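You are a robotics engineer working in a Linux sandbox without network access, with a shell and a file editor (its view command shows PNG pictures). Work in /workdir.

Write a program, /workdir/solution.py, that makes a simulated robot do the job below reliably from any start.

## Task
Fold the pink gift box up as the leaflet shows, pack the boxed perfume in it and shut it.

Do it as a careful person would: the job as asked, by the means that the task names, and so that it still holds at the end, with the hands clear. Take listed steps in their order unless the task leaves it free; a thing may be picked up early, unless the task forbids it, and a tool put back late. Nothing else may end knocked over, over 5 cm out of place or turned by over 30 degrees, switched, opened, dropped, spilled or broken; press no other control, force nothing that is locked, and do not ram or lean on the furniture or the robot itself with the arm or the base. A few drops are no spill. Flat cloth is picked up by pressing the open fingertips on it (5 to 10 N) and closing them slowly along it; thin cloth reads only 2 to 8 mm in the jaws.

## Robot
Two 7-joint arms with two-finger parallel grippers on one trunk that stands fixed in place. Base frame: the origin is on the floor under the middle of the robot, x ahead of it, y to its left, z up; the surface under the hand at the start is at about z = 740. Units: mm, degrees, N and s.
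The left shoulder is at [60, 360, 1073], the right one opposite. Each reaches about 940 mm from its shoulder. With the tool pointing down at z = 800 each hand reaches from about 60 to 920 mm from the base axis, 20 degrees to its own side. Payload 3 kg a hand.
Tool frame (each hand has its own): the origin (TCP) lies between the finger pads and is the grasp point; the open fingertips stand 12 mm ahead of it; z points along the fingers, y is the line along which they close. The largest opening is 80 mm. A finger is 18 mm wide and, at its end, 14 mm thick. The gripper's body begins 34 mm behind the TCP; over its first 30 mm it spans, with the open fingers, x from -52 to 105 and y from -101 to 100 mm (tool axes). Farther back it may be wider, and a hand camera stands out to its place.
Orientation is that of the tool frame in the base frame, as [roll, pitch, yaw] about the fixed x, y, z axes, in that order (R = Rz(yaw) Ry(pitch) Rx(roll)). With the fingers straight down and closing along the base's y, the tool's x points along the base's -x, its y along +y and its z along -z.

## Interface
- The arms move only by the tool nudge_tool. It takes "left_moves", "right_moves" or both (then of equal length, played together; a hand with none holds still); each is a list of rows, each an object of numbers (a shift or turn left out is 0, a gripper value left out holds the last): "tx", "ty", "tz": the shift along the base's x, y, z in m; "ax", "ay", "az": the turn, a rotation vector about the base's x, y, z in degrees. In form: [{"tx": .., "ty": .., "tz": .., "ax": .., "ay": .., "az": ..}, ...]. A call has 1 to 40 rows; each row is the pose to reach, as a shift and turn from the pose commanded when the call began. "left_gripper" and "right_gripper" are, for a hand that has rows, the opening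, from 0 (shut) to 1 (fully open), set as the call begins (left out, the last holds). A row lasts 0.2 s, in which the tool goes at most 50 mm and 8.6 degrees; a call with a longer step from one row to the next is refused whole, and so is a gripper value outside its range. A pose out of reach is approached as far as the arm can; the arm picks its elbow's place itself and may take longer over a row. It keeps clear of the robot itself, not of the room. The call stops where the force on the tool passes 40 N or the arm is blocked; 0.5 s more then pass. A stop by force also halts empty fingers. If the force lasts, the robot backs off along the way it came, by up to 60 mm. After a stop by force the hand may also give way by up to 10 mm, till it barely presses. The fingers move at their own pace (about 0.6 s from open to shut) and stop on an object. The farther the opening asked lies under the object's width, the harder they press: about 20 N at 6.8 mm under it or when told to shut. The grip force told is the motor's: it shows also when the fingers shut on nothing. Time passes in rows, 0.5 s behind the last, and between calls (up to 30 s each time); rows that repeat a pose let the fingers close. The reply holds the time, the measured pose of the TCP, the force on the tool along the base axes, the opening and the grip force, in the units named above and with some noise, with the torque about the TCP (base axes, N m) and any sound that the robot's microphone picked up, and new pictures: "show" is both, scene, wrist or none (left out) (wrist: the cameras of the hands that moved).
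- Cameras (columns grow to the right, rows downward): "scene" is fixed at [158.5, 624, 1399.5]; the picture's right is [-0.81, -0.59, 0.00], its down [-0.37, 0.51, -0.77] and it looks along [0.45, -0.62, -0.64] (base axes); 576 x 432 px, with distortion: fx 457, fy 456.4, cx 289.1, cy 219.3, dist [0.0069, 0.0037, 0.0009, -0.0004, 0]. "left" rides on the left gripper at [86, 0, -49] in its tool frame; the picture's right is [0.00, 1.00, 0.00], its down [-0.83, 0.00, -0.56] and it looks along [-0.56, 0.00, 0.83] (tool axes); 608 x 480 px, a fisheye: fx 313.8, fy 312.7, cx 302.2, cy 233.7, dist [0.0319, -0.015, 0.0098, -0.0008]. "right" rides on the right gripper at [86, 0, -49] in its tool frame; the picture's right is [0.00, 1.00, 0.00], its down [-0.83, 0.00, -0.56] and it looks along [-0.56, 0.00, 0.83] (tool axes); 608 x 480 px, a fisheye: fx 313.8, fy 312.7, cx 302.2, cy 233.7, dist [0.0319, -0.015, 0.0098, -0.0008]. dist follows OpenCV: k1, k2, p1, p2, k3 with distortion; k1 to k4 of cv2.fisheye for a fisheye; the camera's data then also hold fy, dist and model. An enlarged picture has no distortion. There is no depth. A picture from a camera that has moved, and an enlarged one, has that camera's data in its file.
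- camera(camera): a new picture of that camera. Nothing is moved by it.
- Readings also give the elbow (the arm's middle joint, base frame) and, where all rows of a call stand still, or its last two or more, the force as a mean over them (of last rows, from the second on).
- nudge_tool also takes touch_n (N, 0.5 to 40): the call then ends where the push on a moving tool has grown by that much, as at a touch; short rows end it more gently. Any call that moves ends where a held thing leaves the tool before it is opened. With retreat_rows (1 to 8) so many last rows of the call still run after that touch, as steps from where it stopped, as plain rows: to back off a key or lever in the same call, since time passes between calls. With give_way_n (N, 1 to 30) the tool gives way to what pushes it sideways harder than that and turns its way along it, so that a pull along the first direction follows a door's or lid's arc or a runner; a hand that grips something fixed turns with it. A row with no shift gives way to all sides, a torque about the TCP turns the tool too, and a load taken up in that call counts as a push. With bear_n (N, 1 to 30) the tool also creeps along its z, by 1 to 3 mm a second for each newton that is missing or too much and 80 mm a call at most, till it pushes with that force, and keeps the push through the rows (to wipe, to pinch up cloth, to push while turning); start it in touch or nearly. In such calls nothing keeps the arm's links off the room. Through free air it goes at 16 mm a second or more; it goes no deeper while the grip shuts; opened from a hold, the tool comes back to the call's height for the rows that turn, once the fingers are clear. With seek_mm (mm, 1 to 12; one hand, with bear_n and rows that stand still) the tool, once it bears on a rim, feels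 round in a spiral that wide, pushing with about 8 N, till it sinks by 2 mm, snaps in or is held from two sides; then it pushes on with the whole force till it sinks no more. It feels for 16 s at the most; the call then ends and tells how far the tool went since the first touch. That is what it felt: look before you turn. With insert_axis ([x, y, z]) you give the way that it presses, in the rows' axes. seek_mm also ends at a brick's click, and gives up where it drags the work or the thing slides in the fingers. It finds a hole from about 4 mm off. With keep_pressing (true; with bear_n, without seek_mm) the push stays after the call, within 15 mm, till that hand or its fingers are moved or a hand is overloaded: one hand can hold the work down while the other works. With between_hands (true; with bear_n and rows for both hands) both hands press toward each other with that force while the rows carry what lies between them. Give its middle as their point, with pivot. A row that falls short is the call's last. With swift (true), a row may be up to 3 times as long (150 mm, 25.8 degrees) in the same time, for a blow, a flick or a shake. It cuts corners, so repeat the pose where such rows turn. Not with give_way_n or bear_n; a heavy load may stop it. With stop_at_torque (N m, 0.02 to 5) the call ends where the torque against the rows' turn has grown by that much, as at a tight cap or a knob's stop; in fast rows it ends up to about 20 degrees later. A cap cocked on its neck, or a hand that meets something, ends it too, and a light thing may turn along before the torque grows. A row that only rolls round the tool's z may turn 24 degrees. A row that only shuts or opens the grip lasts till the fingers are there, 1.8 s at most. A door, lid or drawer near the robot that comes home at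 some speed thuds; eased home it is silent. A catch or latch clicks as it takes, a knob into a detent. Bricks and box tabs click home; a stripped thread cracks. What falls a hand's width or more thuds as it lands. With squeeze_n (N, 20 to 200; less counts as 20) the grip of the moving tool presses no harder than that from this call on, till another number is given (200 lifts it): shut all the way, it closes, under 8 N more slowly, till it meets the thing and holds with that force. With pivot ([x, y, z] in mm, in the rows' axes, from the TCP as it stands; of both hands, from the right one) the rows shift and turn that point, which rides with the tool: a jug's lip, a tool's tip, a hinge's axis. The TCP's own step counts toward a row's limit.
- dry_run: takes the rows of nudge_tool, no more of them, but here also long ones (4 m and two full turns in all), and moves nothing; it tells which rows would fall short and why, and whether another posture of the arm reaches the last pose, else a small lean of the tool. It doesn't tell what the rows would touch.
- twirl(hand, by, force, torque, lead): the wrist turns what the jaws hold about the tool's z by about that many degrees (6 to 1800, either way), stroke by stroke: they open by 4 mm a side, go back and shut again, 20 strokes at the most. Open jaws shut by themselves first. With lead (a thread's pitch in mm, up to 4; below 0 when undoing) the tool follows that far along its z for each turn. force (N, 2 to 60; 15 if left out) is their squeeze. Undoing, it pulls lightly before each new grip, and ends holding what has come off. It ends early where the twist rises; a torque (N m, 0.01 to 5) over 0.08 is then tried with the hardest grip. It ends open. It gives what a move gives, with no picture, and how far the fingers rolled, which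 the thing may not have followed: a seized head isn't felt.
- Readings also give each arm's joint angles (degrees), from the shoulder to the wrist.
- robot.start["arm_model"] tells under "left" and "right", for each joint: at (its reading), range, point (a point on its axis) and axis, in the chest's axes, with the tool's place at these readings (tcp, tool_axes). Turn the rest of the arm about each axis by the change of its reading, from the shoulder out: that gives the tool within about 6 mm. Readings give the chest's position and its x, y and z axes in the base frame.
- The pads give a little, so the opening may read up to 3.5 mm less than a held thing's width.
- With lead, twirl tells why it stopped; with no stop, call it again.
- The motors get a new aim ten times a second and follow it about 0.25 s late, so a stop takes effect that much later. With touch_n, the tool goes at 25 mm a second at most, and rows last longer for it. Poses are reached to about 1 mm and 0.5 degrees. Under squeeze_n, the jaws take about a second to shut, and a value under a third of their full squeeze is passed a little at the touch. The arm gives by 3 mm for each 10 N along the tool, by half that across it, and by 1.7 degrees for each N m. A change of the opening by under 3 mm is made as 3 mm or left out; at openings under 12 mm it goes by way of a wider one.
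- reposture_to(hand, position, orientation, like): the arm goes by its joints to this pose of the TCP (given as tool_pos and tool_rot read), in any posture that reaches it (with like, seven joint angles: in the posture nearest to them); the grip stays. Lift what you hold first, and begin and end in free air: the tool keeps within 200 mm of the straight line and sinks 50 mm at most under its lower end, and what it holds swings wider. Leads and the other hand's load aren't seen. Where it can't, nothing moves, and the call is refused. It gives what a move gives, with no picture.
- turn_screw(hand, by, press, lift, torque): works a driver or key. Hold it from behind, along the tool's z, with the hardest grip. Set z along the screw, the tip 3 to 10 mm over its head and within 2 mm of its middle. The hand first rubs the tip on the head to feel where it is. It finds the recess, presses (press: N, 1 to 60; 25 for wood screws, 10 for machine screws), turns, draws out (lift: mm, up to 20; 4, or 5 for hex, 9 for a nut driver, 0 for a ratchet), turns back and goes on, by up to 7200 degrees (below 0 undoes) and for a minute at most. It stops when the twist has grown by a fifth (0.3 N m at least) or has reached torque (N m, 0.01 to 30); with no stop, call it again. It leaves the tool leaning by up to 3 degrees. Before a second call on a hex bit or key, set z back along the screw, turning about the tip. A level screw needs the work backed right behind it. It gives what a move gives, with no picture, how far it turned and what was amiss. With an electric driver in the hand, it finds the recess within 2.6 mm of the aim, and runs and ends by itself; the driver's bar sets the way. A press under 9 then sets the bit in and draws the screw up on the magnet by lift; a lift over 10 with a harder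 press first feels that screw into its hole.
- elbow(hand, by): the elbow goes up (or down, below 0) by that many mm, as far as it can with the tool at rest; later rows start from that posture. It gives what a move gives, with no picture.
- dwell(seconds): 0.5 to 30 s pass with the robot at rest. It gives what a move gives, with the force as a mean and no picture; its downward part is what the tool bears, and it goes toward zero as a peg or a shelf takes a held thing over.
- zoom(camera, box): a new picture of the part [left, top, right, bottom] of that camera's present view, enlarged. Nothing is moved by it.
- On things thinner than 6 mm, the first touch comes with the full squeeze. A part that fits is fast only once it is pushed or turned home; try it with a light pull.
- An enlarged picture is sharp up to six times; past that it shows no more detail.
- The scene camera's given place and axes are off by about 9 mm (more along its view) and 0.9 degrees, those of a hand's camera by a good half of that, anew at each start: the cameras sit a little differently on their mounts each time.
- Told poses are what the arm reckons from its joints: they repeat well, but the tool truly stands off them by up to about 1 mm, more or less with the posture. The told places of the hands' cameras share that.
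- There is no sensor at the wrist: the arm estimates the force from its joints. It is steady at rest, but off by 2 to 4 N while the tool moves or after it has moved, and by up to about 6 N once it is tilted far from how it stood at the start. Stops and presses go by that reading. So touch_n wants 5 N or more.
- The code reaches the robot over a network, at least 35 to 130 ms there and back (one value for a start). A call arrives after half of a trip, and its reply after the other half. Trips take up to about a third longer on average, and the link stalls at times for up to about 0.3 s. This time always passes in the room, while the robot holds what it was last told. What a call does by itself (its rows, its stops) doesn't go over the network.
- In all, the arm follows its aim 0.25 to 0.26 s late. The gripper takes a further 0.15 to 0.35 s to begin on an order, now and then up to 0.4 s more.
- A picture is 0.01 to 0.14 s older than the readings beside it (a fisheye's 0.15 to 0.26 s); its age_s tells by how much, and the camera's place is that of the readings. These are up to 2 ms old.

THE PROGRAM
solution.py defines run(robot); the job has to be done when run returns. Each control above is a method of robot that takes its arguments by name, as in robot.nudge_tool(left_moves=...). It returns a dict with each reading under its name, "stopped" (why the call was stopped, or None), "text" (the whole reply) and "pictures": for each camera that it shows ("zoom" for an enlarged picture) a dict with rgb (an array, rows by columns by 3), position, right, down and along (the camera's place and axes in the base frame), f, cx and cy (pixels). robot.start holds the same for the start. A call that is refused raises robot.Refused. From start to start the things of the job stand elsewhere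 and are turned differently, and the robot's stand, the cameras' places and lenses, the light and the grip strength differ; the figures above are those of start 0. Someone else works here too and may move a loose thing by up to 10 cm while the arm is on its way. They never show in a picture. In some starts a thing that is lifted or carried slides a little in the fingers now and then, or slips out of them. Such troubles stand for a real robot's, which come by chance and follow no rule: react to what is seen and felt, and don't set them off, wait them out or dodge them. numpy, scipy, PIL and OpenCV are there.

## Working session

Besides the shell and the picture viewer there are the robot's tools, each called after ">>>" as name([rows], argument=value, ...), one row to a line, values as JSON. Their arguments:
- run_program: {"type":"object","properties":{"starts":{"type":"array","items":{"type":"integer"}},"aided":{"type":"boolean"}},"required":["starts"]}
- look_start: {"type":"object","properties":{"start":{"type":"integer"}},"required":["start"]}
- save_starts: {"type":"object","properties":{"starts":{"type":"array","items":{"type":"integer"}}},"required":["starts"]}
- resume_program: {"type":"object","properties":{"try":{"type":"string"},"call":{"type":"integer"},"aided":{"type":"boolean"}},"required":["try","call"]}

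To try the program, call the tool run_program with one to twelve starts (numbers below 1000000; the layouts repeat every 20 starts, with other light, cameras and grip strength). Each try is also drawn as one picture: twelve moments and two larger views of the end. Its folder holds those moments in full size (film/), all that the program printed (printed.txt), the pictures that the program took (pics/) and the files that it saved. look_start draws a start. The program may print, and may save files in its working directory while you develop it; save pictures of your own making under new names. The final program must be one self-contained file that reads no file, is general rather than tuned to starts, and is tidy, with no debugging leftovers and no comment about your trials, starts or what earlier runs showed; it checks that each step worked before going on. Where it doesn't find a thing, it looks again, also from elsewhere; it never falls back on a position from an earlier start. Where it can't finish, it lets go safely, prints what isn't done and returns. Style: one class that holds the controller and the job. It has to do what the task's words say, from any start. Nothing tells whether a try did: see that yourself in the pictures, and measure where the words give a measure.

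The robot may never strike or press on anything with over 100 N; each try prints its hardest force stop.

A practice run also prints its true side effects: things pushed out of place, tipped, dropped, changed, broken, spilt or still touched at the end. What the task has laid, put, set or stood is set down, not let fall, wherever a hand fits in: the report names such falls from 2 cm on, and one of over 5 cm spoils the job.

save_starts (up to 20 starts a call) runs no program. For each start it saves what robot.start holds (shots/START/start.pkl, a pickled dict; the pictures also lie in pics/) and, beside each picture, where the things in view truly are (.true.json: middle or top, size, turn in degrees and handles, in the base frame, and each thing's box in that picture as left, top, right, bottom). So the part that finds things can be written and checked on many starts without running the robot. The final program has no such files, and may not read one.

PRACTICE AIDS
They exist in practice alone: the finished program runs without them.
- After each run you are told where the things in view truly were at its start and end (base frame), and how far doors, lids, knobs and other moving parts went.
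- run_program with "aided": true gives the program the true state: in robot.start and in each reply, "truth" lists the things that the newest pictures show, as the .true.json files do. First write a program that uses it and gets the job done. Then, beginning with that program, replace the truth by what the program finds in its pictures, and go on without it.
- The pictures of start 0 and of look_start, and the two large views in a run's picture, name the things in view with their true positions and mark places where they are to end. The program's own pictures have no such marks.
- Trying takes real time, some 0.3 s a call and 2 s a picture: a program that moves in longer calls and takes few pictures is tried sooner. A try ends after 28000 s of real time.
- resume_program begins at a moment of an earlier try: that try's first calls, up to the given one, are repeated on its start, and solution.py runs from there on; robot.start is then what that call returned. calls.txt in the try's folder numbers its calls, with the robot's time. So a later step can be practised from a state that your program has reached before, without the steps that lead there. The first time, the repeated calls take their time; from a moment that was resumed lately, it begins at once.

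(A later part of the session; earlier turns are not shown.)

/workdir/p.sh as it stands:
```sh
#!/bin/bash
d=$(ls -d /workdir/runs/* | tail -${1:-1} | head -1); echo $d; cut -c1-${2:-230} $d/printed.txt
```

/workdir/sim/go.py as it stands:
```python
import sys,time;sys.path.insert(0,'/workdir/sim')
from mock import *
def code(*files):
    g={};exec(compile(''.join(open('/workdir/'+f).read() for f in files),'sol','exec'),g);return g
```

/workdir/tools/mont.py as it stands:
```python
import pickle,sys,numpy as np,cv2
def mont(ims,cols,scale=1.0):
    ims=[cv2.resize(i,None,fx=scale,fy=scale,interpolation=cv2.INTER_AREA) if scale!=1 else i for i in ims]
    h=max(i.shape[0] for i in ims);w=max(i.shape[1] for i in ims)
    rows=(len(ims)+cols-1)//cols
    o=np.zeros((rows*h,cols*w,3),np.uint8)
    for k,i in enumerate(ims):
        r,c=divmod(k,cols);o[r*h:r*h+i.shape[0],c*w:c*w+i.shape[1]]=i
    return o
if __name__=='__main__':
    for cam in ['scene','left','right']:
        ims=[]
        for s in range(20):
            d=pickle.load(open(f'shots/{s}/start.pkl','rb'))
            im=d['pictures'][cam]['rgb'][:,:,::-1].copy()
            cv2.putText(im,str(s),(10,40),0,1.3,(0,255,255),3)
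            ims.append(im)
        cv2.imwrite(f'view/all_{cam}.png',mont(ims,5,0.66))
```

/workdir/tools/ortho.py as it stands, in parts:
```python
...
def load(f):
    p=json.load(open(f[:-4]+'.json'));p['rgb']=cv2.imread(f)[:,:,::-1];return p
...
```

>>> run_program(starts=[0,11], aided=true)

```text
start 0: the program ran to its end; ended at 81 s after 34 calls; force stops 3, the hardest at 64 N; side effects: gift box is still touched; picture: runs/037_start0/film.png
truly, at the start (base frame, mm): pink gift box middle [532.0, 153.0, 741.0], turned -80.0 degrees; boxed perfume middle [581.0, -165.0, 756.0], turned 160.0 degrees; pink gift box inside top [536.0, 154.0, 743.0], turned -80.0 degrees; pink gift box left wall top middle [505.0, 301.0, 741.0], turned to 0.0 degrees (shut 90.0, open 0.0); pink gift box left outer wall middle [511.0, 269.0, 741.0], turned to -0.0 degrees (shut 90.0, open 0.0); pink gift box left front ear middle [432.0, 245.0, 741.0], turned to -0.0 degrees (shut 90.0, open 0.0); pink gift box left inner wall middle [499.0, 332.0, 741.0], turned to 0.0 degrees (shut 90.0, open 0.0); pink gift box left back ear middle [593.0, 275.0, 741.0], turned to 0.0 degrees (shut 90.0, open 0.0); pink gift box front wall middle [451.0, 138.0, 741.0], turned to 0.0 degrees (shut 90.0, open 0.0); pink gift box back wall middle [614.0, 168.0, 741.0], turned to -0.0 degrees (shut 90.0, open 0.0); pink gift box left lid wing middle [677.0, 280.0, 741.0], turned to 0.0 degrees (shut 90.0, open 0.0); pink gift box lid middle [694.0, 183.0, 741.0], turned to -0.0 degrees (shut 90.0, open 0.0); pink gift box right front ear middle [472.0, 32.0, 741.0], turned to -0.0 degrees (shut 90.0, open 0.0); pink gift box right outer wall middle [553.0, 38.0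, 741.0], turned to -0.0 degrees (shut 90.0, open 0.0); pink gift box right back ear middle [632.0, 61.0, 741.0], turned to 0.0 degrees (shut 90.0, open 0.0); pink gift box right wall top middle [559.0, 6.0, 741.0], turned to 0.0 degrees (shut 90.0, open 0.0)
truly, at the end (base frame, mm): pink gift box middle [402.0, -14.0, 741.0], turned -41.0 degrees; boxed perfume middle [619.0, -188.0, 756.0], turned 151.0 degrees; pink gift box inside top [405.0, -11.0, 743.0], turned -41.0 degrees; pink gift box right back ear middle [537.0, -24.0, 751.0], turned to 0.7 degrees (shut 90.0, open 0.0); pink gift box right outer wall middle [492.0, -90.0, 742.0], turned to 0.7 degrees (shut 90.0, open 0.0); pink gift box right wall top middle [516.0, -111.0, 742.0], turned to 0.0 degrees (shut 90.0, open 0.0); pink gift box right inner wall middle [540.0, -132.0, 743.0], turned to -0.0 degrees (shut 90.0, open 0.0); pink gift box right lid wing middle [578.0, 40.0, 786.0], turned to 0.0 degrees (shut 90.0, open 0.0); pink gift box back wall middle [455.0, 48.0, 751.0], turned to 19.4 degrees (shut 90.0, open 0.0); pink gift box right front ear middle [434.0, -144.0, 756.0], turned to 0.7 degrees (shut 90.0, open 0.0); pink gift box lid middle [503.0, 104.0, 786.0], turned to 9.3 degrees (shut 90.0, open 0.0); pink gift box front wall middle [351.0, -74.0, 756.0], turned to 30.1 degrees (shut 90.0, open 0.0); pink gift box tuck flap middle [547.0, 156.0, 823.0], turned to 0.2 degrees (shut 90.0, open 0.0); pink gift box left back ear middle [372.0, 118.0, 751.0], turned to 0.6 degrees (shut 90.0, open 0.0); pink gift box left lid wing middle [427.0, 162.0, 796.0], turned to 32.4 degrees (shut 90.0, open 0.0); pink gift box left outer wall middle [313.0, 62.0, 742.0], turned to 0.3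 degrees (shut 90.0, open 0.0)
truly, parts that move: pink gift box left wall top turns from 90 (shut) to 0 (open) degrees: 0 at the start, -0.1 to 0 on the way, -0.1 at the end; pink gift box left outer wall turns from 90 (shut) to 0 (open) degrees: -0 at the start, -0.2 to 2.1 on the way, 0.3 at the end; pink gift box left front ear turns from 90 (shut) to 0 (open) degrees: -0 at the start, -0 to -0 on the way, 0 at the end; pink gift box left inner wall turns from 90 (shut) to 0 (open) degrees: 0 at the start, 0 to 0.1 on the way, 0 at the end; pink gift box left back ear turns from 90 (shut) to 0 (open) degrees: 0 at the start, 0 to 0.6 on the way, 0.6 at the end; pink gift box front wall turns from 90 (shut) to 0 (open) degrees: 0 at the start, 0 to 69.4 on the way, 30.1 at the end; pink gift box back wall turns from 90 (shut) to 0 (open) degrees: -0 at the start, -0.4 to 93 on the way, 19.4 at the end; pink gift box left lid wing turns from 90 (shut) to 0 (open) degrees: 0 at the start, 0 to 59.2 on the way, 32.4 at the end
,-1.2 F=-3,1,-2 o=80 | F=29 B=93 LID=9 TUCK=1 lo=1 ro=1 | 515,152,745 -89 4
[18] dwell t=39 L p=-33,30,218 e=-0.1,0.1,-1.0 F=-3,1,-2 o=80 R p=26,-16,19 e=-0.4,-0.1,0.3 F=1,-2,5 o=80 | F=29 B=93 LID=8 TUCK=1 lo=1 ro=1 | 515,152,745 -89 4
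[19] off t=42 L p=-125,218,140 e=-0.3,-0.0,-0.2 F=-2,-1,-1 o=80 | F=29 B=45 LID=1 TUCK=1 lo=1 ro=1 | 514,151,741 -88 0
[20] free t=43 R p=27,-15,76 e=0.0,0.6,-2.6 F=-0,-0,2 o=80 | F=29 B=45 LID=1 TUCK=1 lo=1 ro=1 | 514,151,741 -88 0
[514.1 151.4 -88.3]
   q l -31,48,31,93,44,61,-34 sw=23 r 53,36,-4,110,-20,24,64 sw=-3
[23] hold t=49 R p=184,-0,15 e=0.0,0.0,0.0 F=6,-10,24 o=66 | F=29 B=45 LID=1 TUCK=1 | 514,151,742 -88 0
[24] before t=52 L p=-72,56,124 e=0.0,0.0,0.0 F=-1,2,-1 o=50 STOP stopped in row 8 (right hand): the force on the tool passed its limit at 64 N (the readings are from after the | F=29 B=54 TUCK=1 lw=12 | 463,114,742 -72 0
[25] 90 t=56 L p=-1,-68,60 e=-6.3,-3.5,-1.2 F=-16,-10,4 o=55 | F=30 B=22 LID=3 rbe=-2 lw=59 | 407,-7,742 -41 0
[26] over t=58 L p=-6,-26,43 e=0.0,0.0,0.0 F=-2,1,1 o=66 STOP stopped in row 9 (left hand): the force on the tool passed its limit at 42 N (the readings are from after the  | F=30 B=10 LID=10 lbe=1 rbe=4 lw=57 | 412,9,742 -50 0
[27] dwell t=64 L p=-8,-26,43 e=-1.7,-0.2,-0.2 F=-6,0,2 o=57 R p=202,9,15 e=17.9,9.4,0.4 F=5,-1,1 o=68 | F=30 B=8 LID=13 lbe=1 rbe=5 lw=58 | 413,7,742 -50 0
[28] off t=66 L p=5,-89,116 e=-0.0,0.1,0.2 F=-1,-1,0 o=55 | F=30 B=30 LID=10 rfe=1 lbe=1 rbe=1 ro=2 lw=38 | 402,-14,744 -41 2
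[402.  -13.9 -40.8]
[29] behind t=69 L p=-9,242,129 e=0.7,0.4,0.5 F=-0,0,1 o=0 | F=30 B=22 LID=10 rfe=1 lbe=1 rbe=1 ro=1 lw=32 | 402,-14,741 -41 0
  OFF left [60.4 71.   7.7] 28 
[30] push t=71 L p=-11,112,204 e=-0.7,93.2,7.7 F=1,-0,-0 o=0 | F=30 B=19 LID=9 rfe=1 lbe=1 rbe=1 ro=1 lw=32 | 402,-14,741 -41 0
  OFF left [ 49.2  57.8 161.1] 32 
[31] down t=72 L p=-11,112,204 e=-0.6,75.9,161.1 F=1,-0,-0 o=0 | F=30 B=19 LID=9 rfe=1 lbe=1 rbe=1 ro=1 lw=32 | 402,-14,741 -41 0
  OFF left [ 54.9  64.5 171.2] 32 
[32] over t=73 L p=-11,112,204 e=-0.6,84.6,171.2 F=1,-0,-0 o=0 | F=30 B=19 LID=9 rfe=1 lbe=1 rbe=1 ro=1 lw=32 | 402,-14,741 -41 0
[33] dwell t=78 L p=-11,112,204 e=-0.6,84.6,171.2 F=1,-0,-0 o=0 R p=118,56,15 e=16.9,-5.9,0.5 F=1,-1,2 o=68 | F=30 B=19 LID=9 rfe=1 lbe=1 rbe=1 ro=1 lw=32 | 402,-14,741 -41 0
  OFF left [ 54.7  64.4 171.1] 32 
[34] off t=81 L p=-11,207,376 e=-0.7,84.5,171.1 F=2,-1,0 o=0 | F=30 B=19 LID=9 rfe=1 lbe=1 rbe=1 ro=1 lw=32 | 402,-14,741 -41 0
[402.3 -13.8 -40.6]

start 11: the program ran to its end; ended at 81 s after 34 calls; force stops 2, the hardest at 46 N; side effects: gift box is still touched; gift box right back ear is still touched; picture: runs/037_start11/film.png
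truly, at the start (base frame, mm): pink gift box middle [493.0, 186.0, 741.0], turned -82.0 degrees; boxed perfume middle [564.0, -163.0, 756.0], turned -72.0 degrees; pink gift box inside top [497.0, 187.0, 743.0], turned -82.0 degrees; pink gift box left back ear middle [560.0, 305.0, 741.0], turned to 0.0 degrees (shut 90.0, open 0.0); pink gift box left wall top middle [473.0, 335.0, 741.0], turned to 0.0 degrees (shut 90.0, open 0.0); pink gift box left inner wall middle [469.0, 366.0, 741.0], turned to 0.0 degrees (shut 90.0, open 0.0); pink gift box left outer wall middle [478.0, 303.0, 741.0], turned to -0.0 degrees (shut 90.0, open 0.0); pink gift box left lid wing middle [644.0, 305.0, 741.0], turned to 0.0 degrees (shut 90.0, open 0.0); pink gift box back wall middle [576.0, 197.0, 741.0], turned to -0.0 degrees (shut 90.0, open 0.0); pink gift box left front ear middle [398.0, 283.0, 741.0], turned to -0.0 degrees (shut 90.0, open 0.0); pink gift box lid middle [656.0, 208.0, 741.0], turned to -0.0 degrees (shut 90.0, open 0.0); pink gift box tuck flap middle [733.0, 218.0, 741.0], turned to -0.0 degrees (shut 90.0, open 0.0); pink gift box right inner wall middle [517.0, 6.0, 741.0], turned to 0.0 degrees (shut 90.0, open 0.0); pink gift box front wall middle [411.0, 175.0, 741.0], turned to 0.0 degrees (shut 90.0, open 0.0); pink gift box right wall top middle [513.0, 38.0, 741.0], turned to 0.0 degrees (shut 90.0, open 0.0); pink gift box right back ear middle [588.0, 89.0, 741.0], turned to 0.0 degrees (shut 90.0, open 0.0)
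truly, at the end (base frame, mm): pink gift box middle [389.0, 1.0, 744.0], turned -36.0 degrees; boxed perfume middle [583.0, -178.0, 756.0], turned -79.0 degrees; pink gift box inside top [391.0, 4.0, 745.0], turned -36.0 degrees; pink gift box right back ear middle [524.0, 2.0, 745.0], turned to -0.6 degrees (shut 90.0, open 0.0); pink gift box right outer wall middle [483.0, -69.0, 744.0], turned to 0.9 degrees (shut 90.0, open 0.0); pink gift box right wall top middle [509.0, -88.0, 745.0], turned to 0.1 degrees (shut 90.0, open 0.0); pink gift box back wall middle [438.0, 67.0, 745.0], turned to 9.6 degrees (shut 90.0, open 0.0); pink gift box right inner wall middle [535.0, -107.0, 745.0], turned to 0.1 degrees (shut 90.0, open 0.0); pink gift box right front ear middle [430.0, -126.0, 761.0], turned to 0.6 degrees (shut 90.0, open 0.0); pink gift box right lid wing middle [564.0, 72.0, 767.0], turned to 0.0 degrees (shut 90.0, open 0.0); pink gift box front wall middle [342.0, -62.0, 761.0], turned to 30.1 degrees (shut 90.0, open 0.0); pink gift box lid middle [484.0, 130.0, 767.0], turned to 13.3 degrees (shut 90.0, open 0.0); pink gift box left back ear middle [350.0, 131.0, 745.0], turned to -0.0 degrees (shut 90.0, open 0.0); pink gift box left outer wall middle [294.0, 71.0, 744.0], turned to 0.1 degrees (shut 90.0, open 0.0); pink gift box tuck flap middle [527.0, 188.0, 795.0], turned to 0.8 degrees (shut 90.0, open 0.0); pink gift box left lid wing middle [406.0, 184.0, 777.0], turned to 29.0 degrees (shut 90.0, open 0.0)
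truly, parts that move: pink gift box left back ear turns from 90 (shut) to 0 (open) degrees: 0 at the start, 0 to 0 on the way, -0 at the end; pink gift box left wall top turns from 90 (shut) to 0 (open) degrees: 0 at the start, -0.2 to 0 on the way, -0.2 at the end; pink gift box left inner wall turns from 90 (shut) to 0 (open) degrees: 0 at the start, 0 to 0.1 on the way, 0.1 at the end; pink gift box left outer wall turns from 90 (shut) to 0 (open) degrees: -0 at the start, -0.1 to 2.5 on the way, 0.1 at the end; pink gift box left lid wing turns from 90 (shut) to 0 (open) degrees: 0 at the start, 0 to 53.9 on the way, 29 at the end; pink gift box back wall turns from 90 (shut) to 0 (open) degrees: -0 at the start, -0.7 to 95.9 on the way, 9.6 at the end; pink gift box left front ear turns from 90 (shut) to 0 (open) degrees: -0 at the start, -0 to -0 on the way, 0 at the end; pink gift box lid turns from 90 (shut) to 0 (open) degrees: -0 at the start, -0 to 13.3 on the way, 13.3 at the end
K=2 rfe=1 lo=1 ro=1 | 479,182,741 -91 0
[18] dwell t=40 L p=-32,30,219 e=0.0,0.1,0.2 F=-1,2,1 o=80 R p=24,-14,17 e=-1.3,0.4,-0.1 F=5,-2,20 o=80 | F=29 B=96 LID=9 TUCK=2 rfe=1 lo=1 ro=1 | 479,182,741 -91 0
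[19] off t=43 L p=-125,219,141 e=-0.3,0.4,0.2 F=0,1,-1 o=80 | F=29 B=47 LID=1 TUCK=1 rfe=1 lo=1 ro=1 | 479,182,741 -91 0
  OFF right [-1.2 -0.5 -9.2] 0 
[20] free t=44 R p=26,-16,68 e=0.5,-1.2,-9.2 F=-1,-1,0 o=80 | F=29 B=47 LID=1 TUCK=1 rfe=1 lo=1 ro=1 | 478,182,741 -91 0
[478.1 181.6 -90.9]
   q l -33,43,29,99,45,63,-39 sw=19 r 58,37,-6,110,-20,25,70 sw=-3
[23] hold t=50 R p=184,-1,15 e=0.0,0.0,0.0 F=5,-6,24 o=66 | F=29 B=47 LID=1 TUCK=1 rfe=1 | 478,182,742 -91 0
[24] before t=52 L p=-99,160,134 e=0.0,0.0,0.0 F=1,1,1 o=50 STOP stopped in row 5 (right hand): the force on the tool passed its limit at 40 N (the readings are from after the | F=29 B=48 LID=1 TUCK=1 rfe=1 lw=2 | 480,182,742 -90 0
[25] 90 t=55 L p=-26,-64,49 e=0.0,0.0,0.0 F=0,-0,0 o=64 STOP stopped in row 8 (left hand): the force on the tool passed its limit at 46 N (the readings are from after the  | F=30 B=28 rfe=1 lw=9 | 381,42,742 -44 0
[26] over t=57 L p=-0,-22,40 e=-5.1,0.0,0.1 F=-9,-4,2 o=54 | F=30 B=10 LID=12 rfe=1 rbe=-1 ro=1 lw=54 | 393,23,743 -47 2
[27] dwell t=63 L p=0,-22,40 e=-4.7,0.2,-0.0 F=-8,-3,2 o=54 R p=200,5,17 e=15.5,5.9,2.2 F=4,1,4 o=66 | F=30 B=10 LID=11 rfe=1 rbe=-1 ro=1 lw=54 | 393,23,743 -47 2
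[28] off t=65 L p=3,-89,115 e=-2.0,-0.0,-0.4 F=-0,0,-0 o=53 | F=30 B=10 rfe=1 rbe=-1 ro=1 lw=29 | 390,13,744 -42 2
[390.2  12.9 -42. ]
[29] behind t=68 L p=-9,284,33 e=0.8,0.5,0.3 F=-1,-1,1 o=0 | F=30 B=9 rfe=1 ro=1 lw=29 | 390,13,743 -42 2
  OFF left [57.1 64.9  9.4] 28 
[30] push t=71 L p=-11,105,206 e=-0.9,86.4,9.4 F=-1,1,-0 o=0 | F=30 B=10 LID=13 TUCK=1 rfe=1 rbe=-1 ro=1 lw=29 | 389,1,744 -36 2
  OFF left [ 45.5  51.7 163. ] 32 
[31] down t=72 L p=-11,105,206 e=-0.7,68.9,163.0 F=-1,1,-0 o=0 | F=30 B=10 LID=13 TUCK=1 rfe=1 rbe=-1 ro=1 lw=29 | 389,1,744 -36 2
  OFF left [ 51.4  58.3 173.1] 32 
[32] over t=73 L p=-11,105,206 e=-0.8,77.7,173.1 F=-1,1,-0 o=0 | F=30 B=10 LID=13 TUCK=1 rfe=1 rbe=-1 ro=1 lw=29 | 389,1,744 -36 2
[33] dwell t=78 L p=-11,105,206 e=-0.7,77.6,173.1 F=-1,1,-0 o=0 R p=86,38,17 e=12.6,-6.8,1.8 F=-1,1,4 o=66 | F=30 B=10 LID=13 TUCK=1 rfe=1 rbe=-1 ro=1 lw=29 | 389,1,744 -36 2
  OFF left [ 51.5  58.1 173.7] 32 
[34] off t=81 L p=-11,200,378 e=-0.5,77.6,173.7 F=-1,-1,-0 o=0 | F=30 B=10 LID=13 TUCK=1 rfe=1 rbe=-1 ro=1 lw=29 | 389,1,744 -36 2
[388.9   0.7 -36.6]
```

```bash
cd /workdir; ./p.sh 2 190 | sed -e 's/ e=[^ ]*//g' | sed -n 1,13p; ./p.sh 1 190 | sed -e 's/ e=[^ ]*//g' | sed -n 3,13p
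```

```text
/workdir/runs/037_start0
[3] drag t=6 L p=-177,0,15 F=1,-1,8 o=0 R p=178,1,15 F=2,2,7 o=0 |  | 516,155,742 -87 0
[7] hold t=13 R p=9,-85,15 F=6,-6,23 o=80 |  | 517,155,742 -87 0
[8] pre t=15 L p=-97,234,13 F=-5,4,-1 o=29 |  | 517,154,742 -88 0
[9] lift t=19 L p=-92,25,286 F=-5,2,-1 o=29 | F=69 B=6 LID=2 TUCK=-5 lo=1 ro=2 | 485,150,793 -91 70
[10] dwell t=22 L p=-93,25,286 F=-6,2,-1 o=29 R p=9,-83,15 F=6,-2,23 o=80 | F=69 B=6 LID=2 TUCK=-5 lo=1 ro=2 | 485,150,793 -90 70
[11] off t=25 L p=-124,203,139 F=0,0,0 o=30 | F=21 TUCK=1 lo=2 ro=2 | 517,150,761 -90 21
[12] under t=28 L p=-33,237,95 F=-3,0,-3 o=80 | F=21 TUCK=1 lo=2 ro=2 | 517,150,761 -90 21
  OFF right [ -0.4  -0.8 -11.5] 0 
[13] free t=30 R p=10,-86,63 F=-1,-2,-1 o=80 | F=29 TUCK=1 lo=1 ro=1 | 514,151,753 -89 13
[16] hold t=34 R p=30,-18,19 F=1,-2,4 o=80 STOP stopped in row 3 (right hand): the force on the tool passed its limit at 40 N (the readings are from after the | F=29 B=9 LID=8 
[17] lift t=36 L p=-33,30,217 F=-3,1,-2 o=80 | F=29 B=93 LID=9 TUCK=1 lo=1 ro=1 | 515,152,745 -89 4
[18] dwell t=39 L p=-33,30,218 F=-3,1,-2 o=80 R p=26,-16,19 F=1,-2,5 o=80 | F=29 B=93 LID=8 TUCK=1 lo=1 ro=1 | 515,152,745 -89 4
[7] hold t=13 R p=9,-85,15 F=6,-5,24 o=80 |  | 479,187,742 -88 0
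[8] pre t=15 L p=-95,233,13 F=-5,2,0 o=30 |  | 480,185,742 -89 0
[9] lift t=20 L p=-91,25,286 F=-4,2,-2 o=29 | F=69 B=7 LID=2 TUCK=-5 rfe=1 lo=1 ro=2 | 448,181,793 -91 69
[10] dwell t=23 L p=-91,24,286 F=-4,2,-2 o=29 R p=10,-82,16 F=8,-1,24 o=80 | F=69 B=7 LID=2 TUCK=-5 rfe=1 lo=1 ro=2 | 448,181,793 -91 69
[11] off t=25 L p=-123,203,138 F=1,0,0 o=30 | F=18 B=-1 TUCK=1 rfe=1 lo=2 ro=3 | 481,181,759 -91 18
[12] under t=28 L p=-32,237,96 F=-1,-0,-2 o=80 | F=18 B=-1 TUCK=1 rfe=1 lo=2 ro=3 | 481,181,759 -91 18
  OFF right [ -0.4  -0.7 -11.6] 0 
[13] free t=31 R p=10,-86,64 F=-1,0,-2 o=80 | F=29 B=-1 TUCK=1 rfe=1 lo=1 ro=1 | 477,181,754 -91 13
[16] hold t=35 R p=30,-17,17 F=7,-4,19 o=80 | F=29 B=13 LID=10 TUCK=1 rfe=1 lo=1 ro=1 | 478,181,741 -91 0
[17] lift t=37 L p=-33,29,219 F=-1,3,0 o=80 | F=29 B=96 LID=9 TUCK=2 rfe=1 lo=1 ro=1 | 479,182,741 -91 0
[18] dwell t=40 L p=-32,30,219 F=-1,2,1 o=80 R p=24,-14,17 F=5,-2,20 o=80 | F=29 B=96 LID=9 TUCK=2 rfe=1 lo=1 ro=1 | 479,182,741 -91 0
```

```bash
cd /workdir; grep -H "passed its limit" runs/*/printed.txt | sed -e 's/ e=[^ ]*//g; s/the force on the tool passed its limit//; s/(the readings are from[^|]*//; s/printed.txt//; s/runs.//' | cut -c1-170; sed -n 14,18p runs/037_start0/calls.txt | cut -c1-400
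```

```text
012_start0/:[2] lift t=22 L p=[ -51.3 -109.1   41.8] 0. 0.] F=[ 0.9 -0.1  0.3] o=0.0 STOP stopped in row 10 (right hand):  at 40 N | F=14 | [545, 153, 741] -85 0
013_start0/:[19] fold 55 t=29 R p=[  50.2 -123.7   21.6] 0. 0.] F=[ 0.8 -0.6 -0.7] o=0.0 STOP stopped in row 3 (left hand):  at 40 N | F=18 | [521, 171, 741] -82 0
015_start0/:[1] turn t=47 R p=51,-102,40 F=1,-1,-1 o=0 STOP stopped in row 16 (left hand):  at 40 N | F=21 lo=1 | 520,169,741 -82 0
016_start0/:[11] fold 160 t=89 R p=47,-19,40 F=-0,-3,4 o=0 STOP stopped in row 9 (left hand):  at 40 N | F=141 lfe=-14 rfe=-14 lo=1 | 529,172,741 -79 0
019_start15/:[3] drag t=7 L p=-147,-49,15 F=-2,1,0 o=0 R p=147,148,16 F=2,-2,4 o=0 STOP stopped in row 3 (left hand):  at 55 N |  | 434,257,742 -57 0
019_start7/:[10] lift t=26 R p=49,-118,39 F=-0,-2,0 o=0 STOP stopped in row 7 (left hand):  at 40 N | F=6 | 377,171,741 -95 0
020_start7/:[3] drag t=8 L p=-175,36,16 F=2,-1,2 o=0 R p=176,-25,15 F=1,1,4 o=10 STOP stopped in row 11 (right hand):  at 40 N |  | 413,171,742 -103 0
020_start7/:[10] lift t=21 R p=39,-125,13 F=1,3,0 o=0 STOP stopped in row 2 (left hand):  at 46 N |  | 417,171,741 -102 0
023_start0/:[10] ear t=125 L p=-93,-13,45 F=0,2,2 o=10 STOP stopped in row 6 (left hand):  at 48 N | F=86 lfe=64 rfe=-8 lbe=85 rbe=-5 lt=1 rt=-1 li=1 ri=1 | 539,125,742 -
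024_start0/:[10] low t=124 L p=-139,-96,31 F=-3,-1,4 o=37 STOP stopped in row 4 (left hand):  at 64 N | F=80 B=68 lfe=-4 rfe=-8 lbe=82 rbe=-5 lo=1 ro=-4 lt=1 rt=1 ri=2 | 
034_start0/:[10] lift t=20 R p=38,-123,14 F=0,-2,-1 o=0 STOP stopped in row 3 (left hand):  at 40 N |  | 516,155,741 -88 0
034_start0/:[146] close t=307 L p=-84,0,15 F=2,0,0 o=0 STOP stopped in row 1 (left hand):  at 65 N | B=76 lbe=66 rbe=74 | 524,156,741 -89 0
034_start0/:[148] close t=310 L p=-84,0,15 F=2,0,1 o=2 STOP stopped in row 1 (left hand):  at 41 N | B=76 lbe=66 rbe=74 | 524,155,741 -89 0
034_start0/:[150] close t=314 L p=-84,2,16 F=1,0,0 o=0 STOP stopped in row 1 (left hand):  at 56 N | B=75 lbe=66 rbe=74 | 525,154,741 -89 0
034_start0/:[183] back t=389 R p=1,140,140 F=4,4,5 o=7 STOP stopped in row 11 (right hand):  at 40 N | B=88 LID=-33 TUCK=-106 lw=1 rw=55 | 504,130,742 -91 0
036_start0/:[18] pre t=36 L p=-98,234,13 F=1,1,0 o=30 STOP stopped in row 6 (right hand):  at 40 N | F=28 TUCK=1 rfe=1 ro=1 | 515,151,742 -90 0
037_start0/:[16] hold t=34 R p=30,-18,19 F=1,-2,4 o=80 STOP stopped in row 3 (right hand):  at 40 N | F=29 B=9 LID=8 TUCK=1 lo=1 ro=1 | 515,151,745 -89 4
037_start0/:[24] before t=52 L p=-72,56,124 F=-1,2,-1 o=50 STOP stopped in row 8 (right hand):  at 64 N | F=29 B=54 TUCK=1 lw=12 | 463,114,742 -72 0
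037_start0/:[26] over t=58 L p=-6,-26,43 F=-2,1,1 o=66 STOP stopped in row 9 (left hand):  at 42 N | F=30 B=10 LID=10 lbe=1 rbe=4 lw=57 | 412,9,742 -50 0
037_start11/:[24] before t=52 L p=-99,160,134 F=1,1,1 o=50 STOP stopped in row 5 (right hand):  at 40 N | F=29 B=48 LID=1 TUCK=1 rfe=1 lw=2 | 480,182,742 -90 0
037_start11/:[25] 90 t=55 L p=-26,-64,49 F=0,-0,0 o=64 STOP stopped in row 8 (left hand):  at 46 N | F=30 B=28 rfe=1 lw=9 | 381,42,742 -44 0
14 31.3 s nudge_tool
15 32.7 s nudge_tool
16 33.7 s nudge_tool
17 36.0 s nudge_tool
18 38.6 s dwell
```

```bash
cd /workdir; cat tools/plan_all.py tools/ortho.py tools/room.py; ls -t view | head -20; python - <<'EOF'
import json
P=json.load(open('/workdir/tools/poses.json'))
for s in range(20):
    pf=[t for c in ('scene','left','right') for t in json.load(open(f'/workdir/shots/{s}/pics/000_{c}.true.json'))['things'] if t['name']=='boxed perfume'][0]
    print(s,[round(v) for v in P[str(s)]],pf['centre'],pf['yaw'])
EOF
```

```text
import sys,pickle;sys.path.insert(0,'tools')
from ortho import *
from mont import mont
ims=[]
for s in range(20):
    d=pickle.load(open(f'shots/{s}/start.pkl','rb'));P=d['pictures']
    im=ortho([P['left'],P['right']],A([0,0,740.]),rz(-90),-650,500,150,1000,0.33,z=0)
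    sc=ortho([P['scene']],A([0,0,740.]),rz(-90),-650,500,150,1000,0.33,z=0)
    k=im.sum(2)<25;im[k]=sc[k];im=im[:,:,::-1].copy()
    for x in (300,500,700,900): cv2.line(im,(0,int((1000-x)*.33)),(380,int((1000-x)*.33)),(255,255,0),1)
    for y in (-300,0,300): cv2.line(im,(int((650-y)*.33),0),(int((650-y)*.33),300),(255,255,0),1)
    cv2.putText(im,str(s),(5,25),0,0.9,(0,255,255),2);ims.append(im)
cv2.imwrite('view/a.png',mont(ims,5))
import sys,json,glob,numpy as np,cv2
sys.path.insert(0,'/workdir/exp')
from lib import *
def load(f):
    p=json.load(open(f[:-4]+'.json'));p['rgb']=cv2.imread(f)[:,:,::-1];return p
def ortho(pics,o,R,x0,x1,y0,y1,ppm,z=2.8):
    xs=np.arange(x0,x1,1/ppm);ys=np.arange(y1,y0,-1/ppm)
    X,Y=np.meshgrid(xs,ys);P=np.stack([X,Y,0*X+z],-1).reshape(-1,3)@R.T+o
    out=np.zeros(X.shape+(3,),np.float32);best=np.full(X.shape,-1e9)
    for p in pics:
        uv=project(p,P).astype(np.float32).reshape(*X.shape,2);h,w=p['rgb'].shape[:2]
        m=np.minimum(np.minimum(uv[...,0],w-1-uv[...,0]),np.minimum(uv[...,1],h-1-uv[...,1]))
        im=cv2.remap(np.ascontiguousarray(p['rgb']),uv[...,0],uv[...,1],cv2.INTER_CUBIC)
        k=(m>best)&(m>0);out[k]=im[k];best[k]=m[k]
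    return out.astype(np.uint8)
if __name__=='__main__':
    pics=[load(f) for f in sorted(glob.glob('runs/003_start0/pics/*zoom.png'))]
    im=ortho(pics,A([532.22,153.25,740]),rz(-79.64),-230,230,-130,290,4)[:,:,::-1].copy()
    cv2.imwrite('view/ortho_raw.png',im)
    for x in range(-220,230,20):
        cv2.line(im,((x+230)*4,0),((x+230)*4,12),(0,255,255),1);cv2.putText(im,str(x),((x+230)*4-14,26),0,0.4,(0,255,255),1)
    for y in range(-120,290,20):
        cv2.line(im,(0,(290-y)*4),(12,(290-y)*4),(0,255,255),1);cv2.putText(im,str(y),(14,(290-y)*4+4),0,0.4,(0,255,255),1)
    cv2.imwrite('view/ortho.png',im)
import json,pickle,numpy as np
P=json.load(open('tools/poses.json'))
for s in range(20):
    T={}
    for c in ('scene','left','right'):
        for t in json.load(open(f'shots/{s}/pics/000_{c}.true.json'))['things']: T[t['name']]=t
    if s==0: print([ (k,v.get('centre'),v.get('size')) for k,v in T.items() if not k.startswith('pink gift box ')])
    b=P[str(s)];p=T['boxed perfume'];lf=[v for k,v in T.items() if 'leaf' in k or 'instr' in k or 'sheet' in k]
    oth=[(k,v['centre'][:2]) for k,v in T.items() if not k.startswith('pink') and k!='boxed perfume' and v not in lf and 'centre' in v]
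    near=min(oth,key=lambda o:np.hypot(o[1][0]-450,o[1][1]+100)) if oth else None
    d=pickle.load(open(f'shots/{s}/start.pkl','rb'))
    print(s,np.round(b).astype(int),'perf',np.round(p['centre'][:2]).astype(int),round(p['yaw']),'dy',round(b[1]-p['centre'][1]),'leaf',[(np.round(l['centre'][:2]).astype(int).tolist(),round(l['yaw'])) for l in lf],near,np.round(d['left_tool_pos']).astype(int),np.round(d['right_tool_pos']).astype(int),d['chest position'][2])
a.png
b.png
ortho.png
ortho_raw.png
all_right.png
all_left.png
all_scene.png
0 [532, 153, -80] [581.0, -165.0, 756.0] 160.0
1 [476, 267, -88] [526.0, -37.0, 756.0] -68.0
2 [396, 89, -118] [387.0, -276.0, 756.0] 97.0
3 [447, 87, -55] [438.0, -158.0, 756.0] 4.0
4 [485, 164, -67] [530.0, -226.0, 756.0] -30.0
5 [534, 7, -116] [543.0, -266.0, 756.0] -115.0
6 [367, 229, -74] [421.0, -158.0, 756.0] -41.0
7 [431, 168, -134] [458.0, -166.0, 756.0] -88.0
8 [446, 101, -72] [531.0, -172.0, 756.0] 156.0
9 [587, 192, -88] [520.0, -167.0, 756.0] 61.0
10 [517, 152, -44] [482.0, -271.0, 756.0] -145.0
11 [493, 186, -83] [564.0, -163.0, 756.0] -72.0
12 [472, 172, -41] [552.0, -180.0, 756.0] 123.0
13 [387, 72, -86] [418.0, -208.0, 756.0] -101.0
14 [426, 91, -113] [439.0, -244.0, 756.0] -170.0
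15 [438, 256, -55] [534.0, -200.0, 756.0] -38.0
16 [496, 251, -138] [490.0, -116.0, 756.0] 56.0
17 [597, 159, -85] [672.0, -133.0, 756.0] 69.0
18 [428, 193, -122] [497.0, -143.0, 756.0] 41.0
19 [394, 106, -118] [406.0, -233.0, 756.0] 38.0
```

```bash
cd /workdir; python tools/plan_all.py
```

```text
(no output)
```

View /workdir/view/a.png

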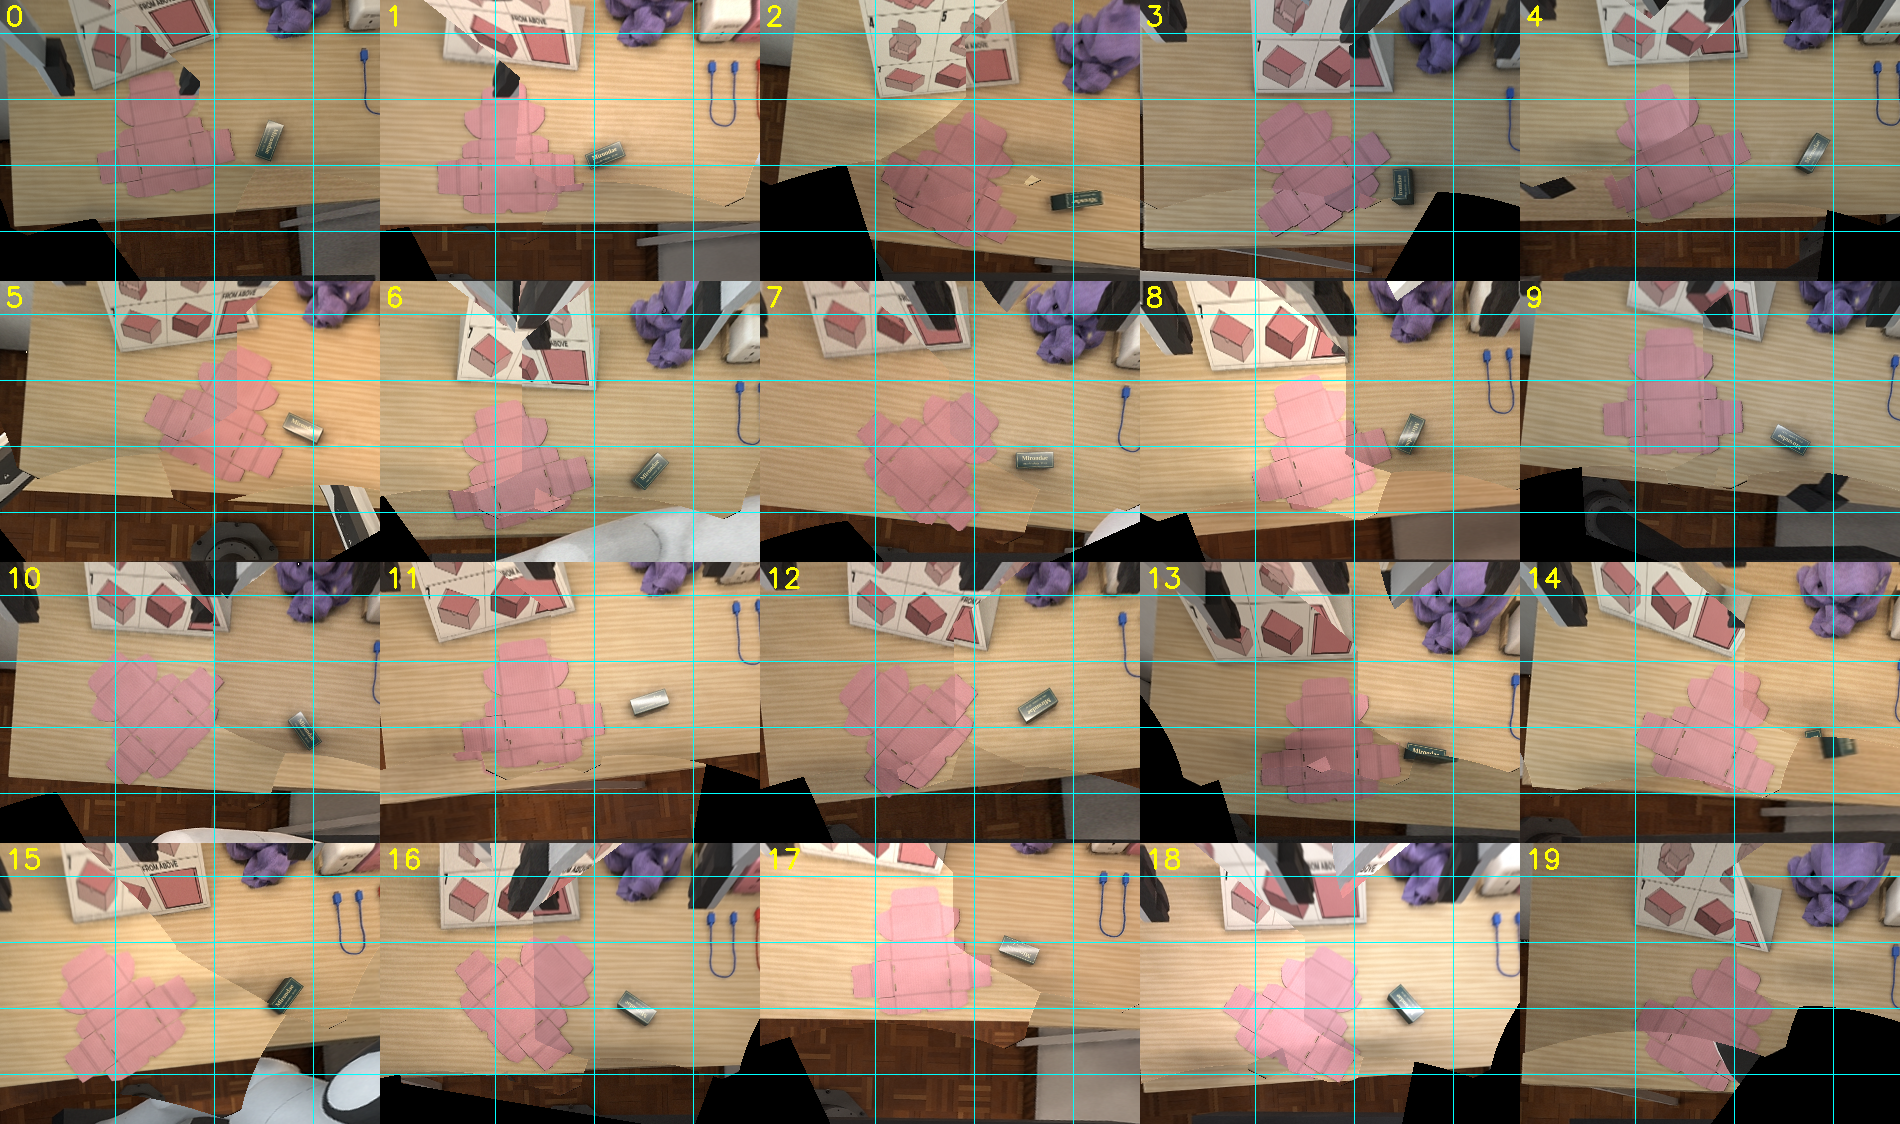

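```bash
cd /workdir; for r in 028 029 030; do echo == $r; grep -E "pinch|hold|tilt|under|down|up |up2|over|40 t|low|32 t|24 t|17 t|11 t|palm|close|home|out " runs/${r}_start0/printed.txt | sed -e 's/ e=[^ ]*//g; s/ t=[0-9]*//; s/ LID=[-0-9]*//; s/ TUCK=[-0-9]*//' | cut -c1-175; done | tail -62; cat tools/comfort.py
```

```text
== 028
[9] out R p=87,0,82 F=-1,-1,-0 o=24 | F=90 B=88 lfe=84 rfe=90 lbe=83 rbe=89 lo=1 ro=90 rt=90 ri=90 | 525,156,742 -87 0
== 029
[6] pinch R p=53,-53,44 F=-0,-2,-1 o=3 | F=90 B=88 lfe=84 rfe=90 lbe=83 rbe=89 ro=90 rt=90 ri=90 | 526,155,742 -87 0
[8] tilt L p=-238,-29,61 F=-1,1,-1 o=0 R p=64,-53,52 F=-2,-1,-2 o=3 | F=90 B=88 lfe=84 rfe=90 rbe=90 lo=1 ro=90 rt=90 ri=90 | 526,152,764 -87 14
[9] under L p=-212,-28,72 F=-0,0,-2 o=0 | F=90 B=88 lfe=84 rfe=90 rbe=90 lo=2 ro=90 lt=1 rt=90 ri=90 | 526,152,764 -87 14
[10] down L p=-198,-28,67 F=-3,-0,-2 o=0 R p=53,-54,44 F=2,-1,-1 o=3 | F=90 B=88 lfe=84 rfe=90 lbe=83 rbe=90 lo=26 ro=90 lt=11 rt=90 li=10 ri=90 | 526,154,742 -87 0
[11] hold R p=52,-53,44 F=3,-4,13 o=3 | F=90 B=88 lfe=84 rfe=90 lbe=83 rbe=90 lo=27 ro=90 lt=10 rt=90 li=10 ri=90 | 526,155,742 -87 0
[12] up L p=-84,-15,120 F=0,-1,2 o=0 | F=90 lfe=90 rfe=90 lbe=90 rbe=90 lo=90 ro=90 lt=12 rt=90 li=10 ri=90 | 527,155,741 -88 0
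[15] up2 L p=-126,-0,116 F=-1,2,0 o=48 | F=90 B=88 lfe=89 rfe=90 lbe=89 rbe=89 lo=87 ro=90 lt=5 rt=90 li=4 ri=90 | 527,155,742 -88 0
[16] over L p=-74,0,74 F=0,1,3 o=48 | F=90 lfe=90 rfe=90 lbe=90 rbe=89 lo=90 ro=90 lt=80 rt=90 li=11 ri=90 | 527,155,741 -88 0
[18] down L p=-74,-0,62 F=1,1,2 o=48 | F=90 B=88 lfe=90 rfe=90 lbe=90 rbe=89 lo=90 ro=90 lt=98 rt=90 li=10 ri=90 | 527,155,741 -88 0
[19] 40 L p=-70,-0,62 F=1,-0,2 o=40 | F=90 B=88 lfe=90 rfe=90 lbe=90 rbe=89 lo=90 ro=90 lt=98 rt=90 li=10 ri=90 | 527,155,741 -88 0
[20] low L p=-70,-0,32 F=2,0,2 o=40 | F=90 B=88 lfe=90 rfe=90 lbe=90 rbe=89 lo=90 ro=90 lt=99 rt=90 li=43 ri=90 | 527,155,741 -88 0
[21] 32 L p=-75,-0,32 F=-1,1,0 o=30 | F=90 B=88 lfe=90 rfe=90 lbe=90 rbe=89 lo=90 ro=90 lt=99 rt=90 li=54 ri=90 | 527,155,742 -87 0
[22] 24 L p=-77,-0,32 F=1,0,0 o=25 STOP stopped in row 3 (left hand): the held thing left the tool | F=90 B=88 lfe=90 rfe=90 lbe=90 rbe=90 lo=90 ro=90 lt=98 rt=90 li=60 ri=90 
[23] 17 L p=-81,-0,32 F=5,0,2 o=19 | F=90 B=88 lfe=89 rfe=90 lbe=89 rbe=90 lo=89 ro=90 lt=83 rt=90 li=84 ri=90 | 527,155,741 -87 0
[24] 11 L p=-86,-0,33 F=1,1,0 o=14 STOP stopped in row 3 (left hand): the held thing left the tool | F=90 B=88 lfe=90 rfe=90 lbe=90 rbe=90 lo=90 ro=90 lt=70 rt=90 li=109 ri=90
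    wall_hold(c,1);side_lift(c,-1);side_roll(c,-1);joints(c)
== 030
[1] close L p=-85,-0,28 F=-5,-3,28 o=10 heard=click, click | F=90 B=89 lfe=90 rfe=90 lbe=90 rbe=90 lo=90 ro=90 lt=81 rt=90 li=99 ri=90 | 527,156,741 -87 0
[2] home L p=-84,-0,27 F=-6,-5,25 o=13 | F=90 B=89 lfe=90 rfe=90 lbe=90 rbe=90 lo=90 ro=90 lt=91 rt=90 li=89 ri=90 | 527,156,741 -87 0
[4] out L p=-84,-1,88 F=-1,2,0 o=24 | F=90 B=89 lfe=90 rfe=90 lbe=90 rbe=90 lo=90 ro=90 lt=91 rt=90 li=88 ri=90 | 527,156,742 -87 0
[7] pinch L p=-30,54,198 F=1,0,-0 o=3 | F=90 B=89 | 527,156,741 -87 0
[11] back 40 L p=-30,122,176 F=0,1,8 o=3 | F=90 B=86 | 527,156,741 -87 0
[19] up L p=-30,159,154 F=-0,-1,0 o=30 | F=90 B=89 | 527,155,742 -87 0
import sys;sys.path.insert(0,'/workdir/sim')
from go import *
g=code('exp/lib.py');globals().update({k:g[k] for k in('hand','rz','Kin','fm','sind','cosd')})
st=pickle.load(open('/workdir/shots/0/start.pkl','rb'));K={h:Kin(st['arm_model'][h],A([0,0,1073.]),1 if h=='right' else -1) for h in('left','right')}
def scan(h,box,tip,R,sws=(-15,0,15,30,45,60,75)):
    k=K[h];Rw=rz(box[2])@R;p=A([box[0],box[1],740])+rz(box[2])@A(tip,float)-Rw@[0,0,12];o=[]
    for sw in sws:
        best=None
        for q5 in (-100,0,80):
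            q=k.ik([-10,20+sw/2,10+sw,125,q5,60,0],p,Rw,sw,60);p1,R1,_,_=k.fk(q)
            if np.linalg.norm(p1-p)>2: continue
            if q[5]<0: q[4]+=180;q[5]*=-1;q[6]+=180;q=k.ik(q,p,Rw,sw)
            q[4]=(q[4]+180)%360-180;q[6]=(q[6]+225)%360-225;m=min(np.minimum(q-k.lo,k.hi-q).min(),q[5]-5)
            if best is None or m>best[0]: best=(m,q)
        o.append(f'{sw}:' +('--' if best is None else f'{best[0]:.0f}({best[1][4]:.0f},{best[1][5]:.0f},{best[1][6]:.0f})'))
    return ' '.join(o)
if __name__=='__main__':
    for box in ((500,70,-90),(540,70,-90),(520,160,-90),(520,0,-90)):
        print(box)
        for n,h,tip,R in (('wingL','left',(-50,30,114),hand(-180,65,-180)),('wingR','right',(50,30,114),hand(0,65,0)),('sideL','left',(-85,-29,46),hand(-90,40,-90)),('sideR','right',(85,-29,46),hand(-90,40,-90)),
            ('flapL','left',(-30,150,80),hand(-180,22,-90)),('flapR','right',(30,150,80),hand(0,22,-90)),('hookL','left',(-30,140,115),hand(-180,20,90)),('hookR','right',(30,140,115),hand(0,20,90))):
            print(' ',n,scan(h,box,tip,R,(-15,0,20,40,60,75)))
```

```bash
cd /workdir; ls runs/032_start0/pics runs/03[3-7]*/pics | head -40; python - <<'EOF'
import cv2,glob,sys
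sys.path.insert(0,'tools')
from mont import mont
f=sorted(glob.glob('runs/032_start0/pics/*.png'))
print(f)
cv2.imwrite('view/a.png',mont([cv2.imread(x) for x in f[-4:]],2))
EOF
grep -E "close|home|palm" runs/028_start0/printed.txt runs/027_start0/printed.txt runs/029_start0/printed.txt| sed -e 's/ e=[^ ]*//g; s/printed.txt//' | cut -c1-200
```

```text
runs/032_start0/pics:
230_right.json
230_right.png
237_right.json
237_right.png
251_right.json
251_right.png
252_left.json
252_left.png

runs/033_start0/pics:
231_left.json
231_left.png
232_right.json
232_right.png

runs/034_start0/pics:
000_left.json
000_left.png
000_right.json
000_right.png
000_scene.json
000_scene.png
233_right.json
233_right.png
252_right.json
252_right.png
253_left.json
253_left.png

runs/035_start0/pics:
000_left.json
000_left.png
000_right.json
000_right.png
000_scene.json
000_scene.png

runs/036_start0/pics:
000_left.json
['runs/032_start0/pics/230_right.png', 'runs/032_start0/pics/237_right.png', 'runs/032_start0/pics/251_right.png', 'runs/032_start0/pics/252_left.png']
```

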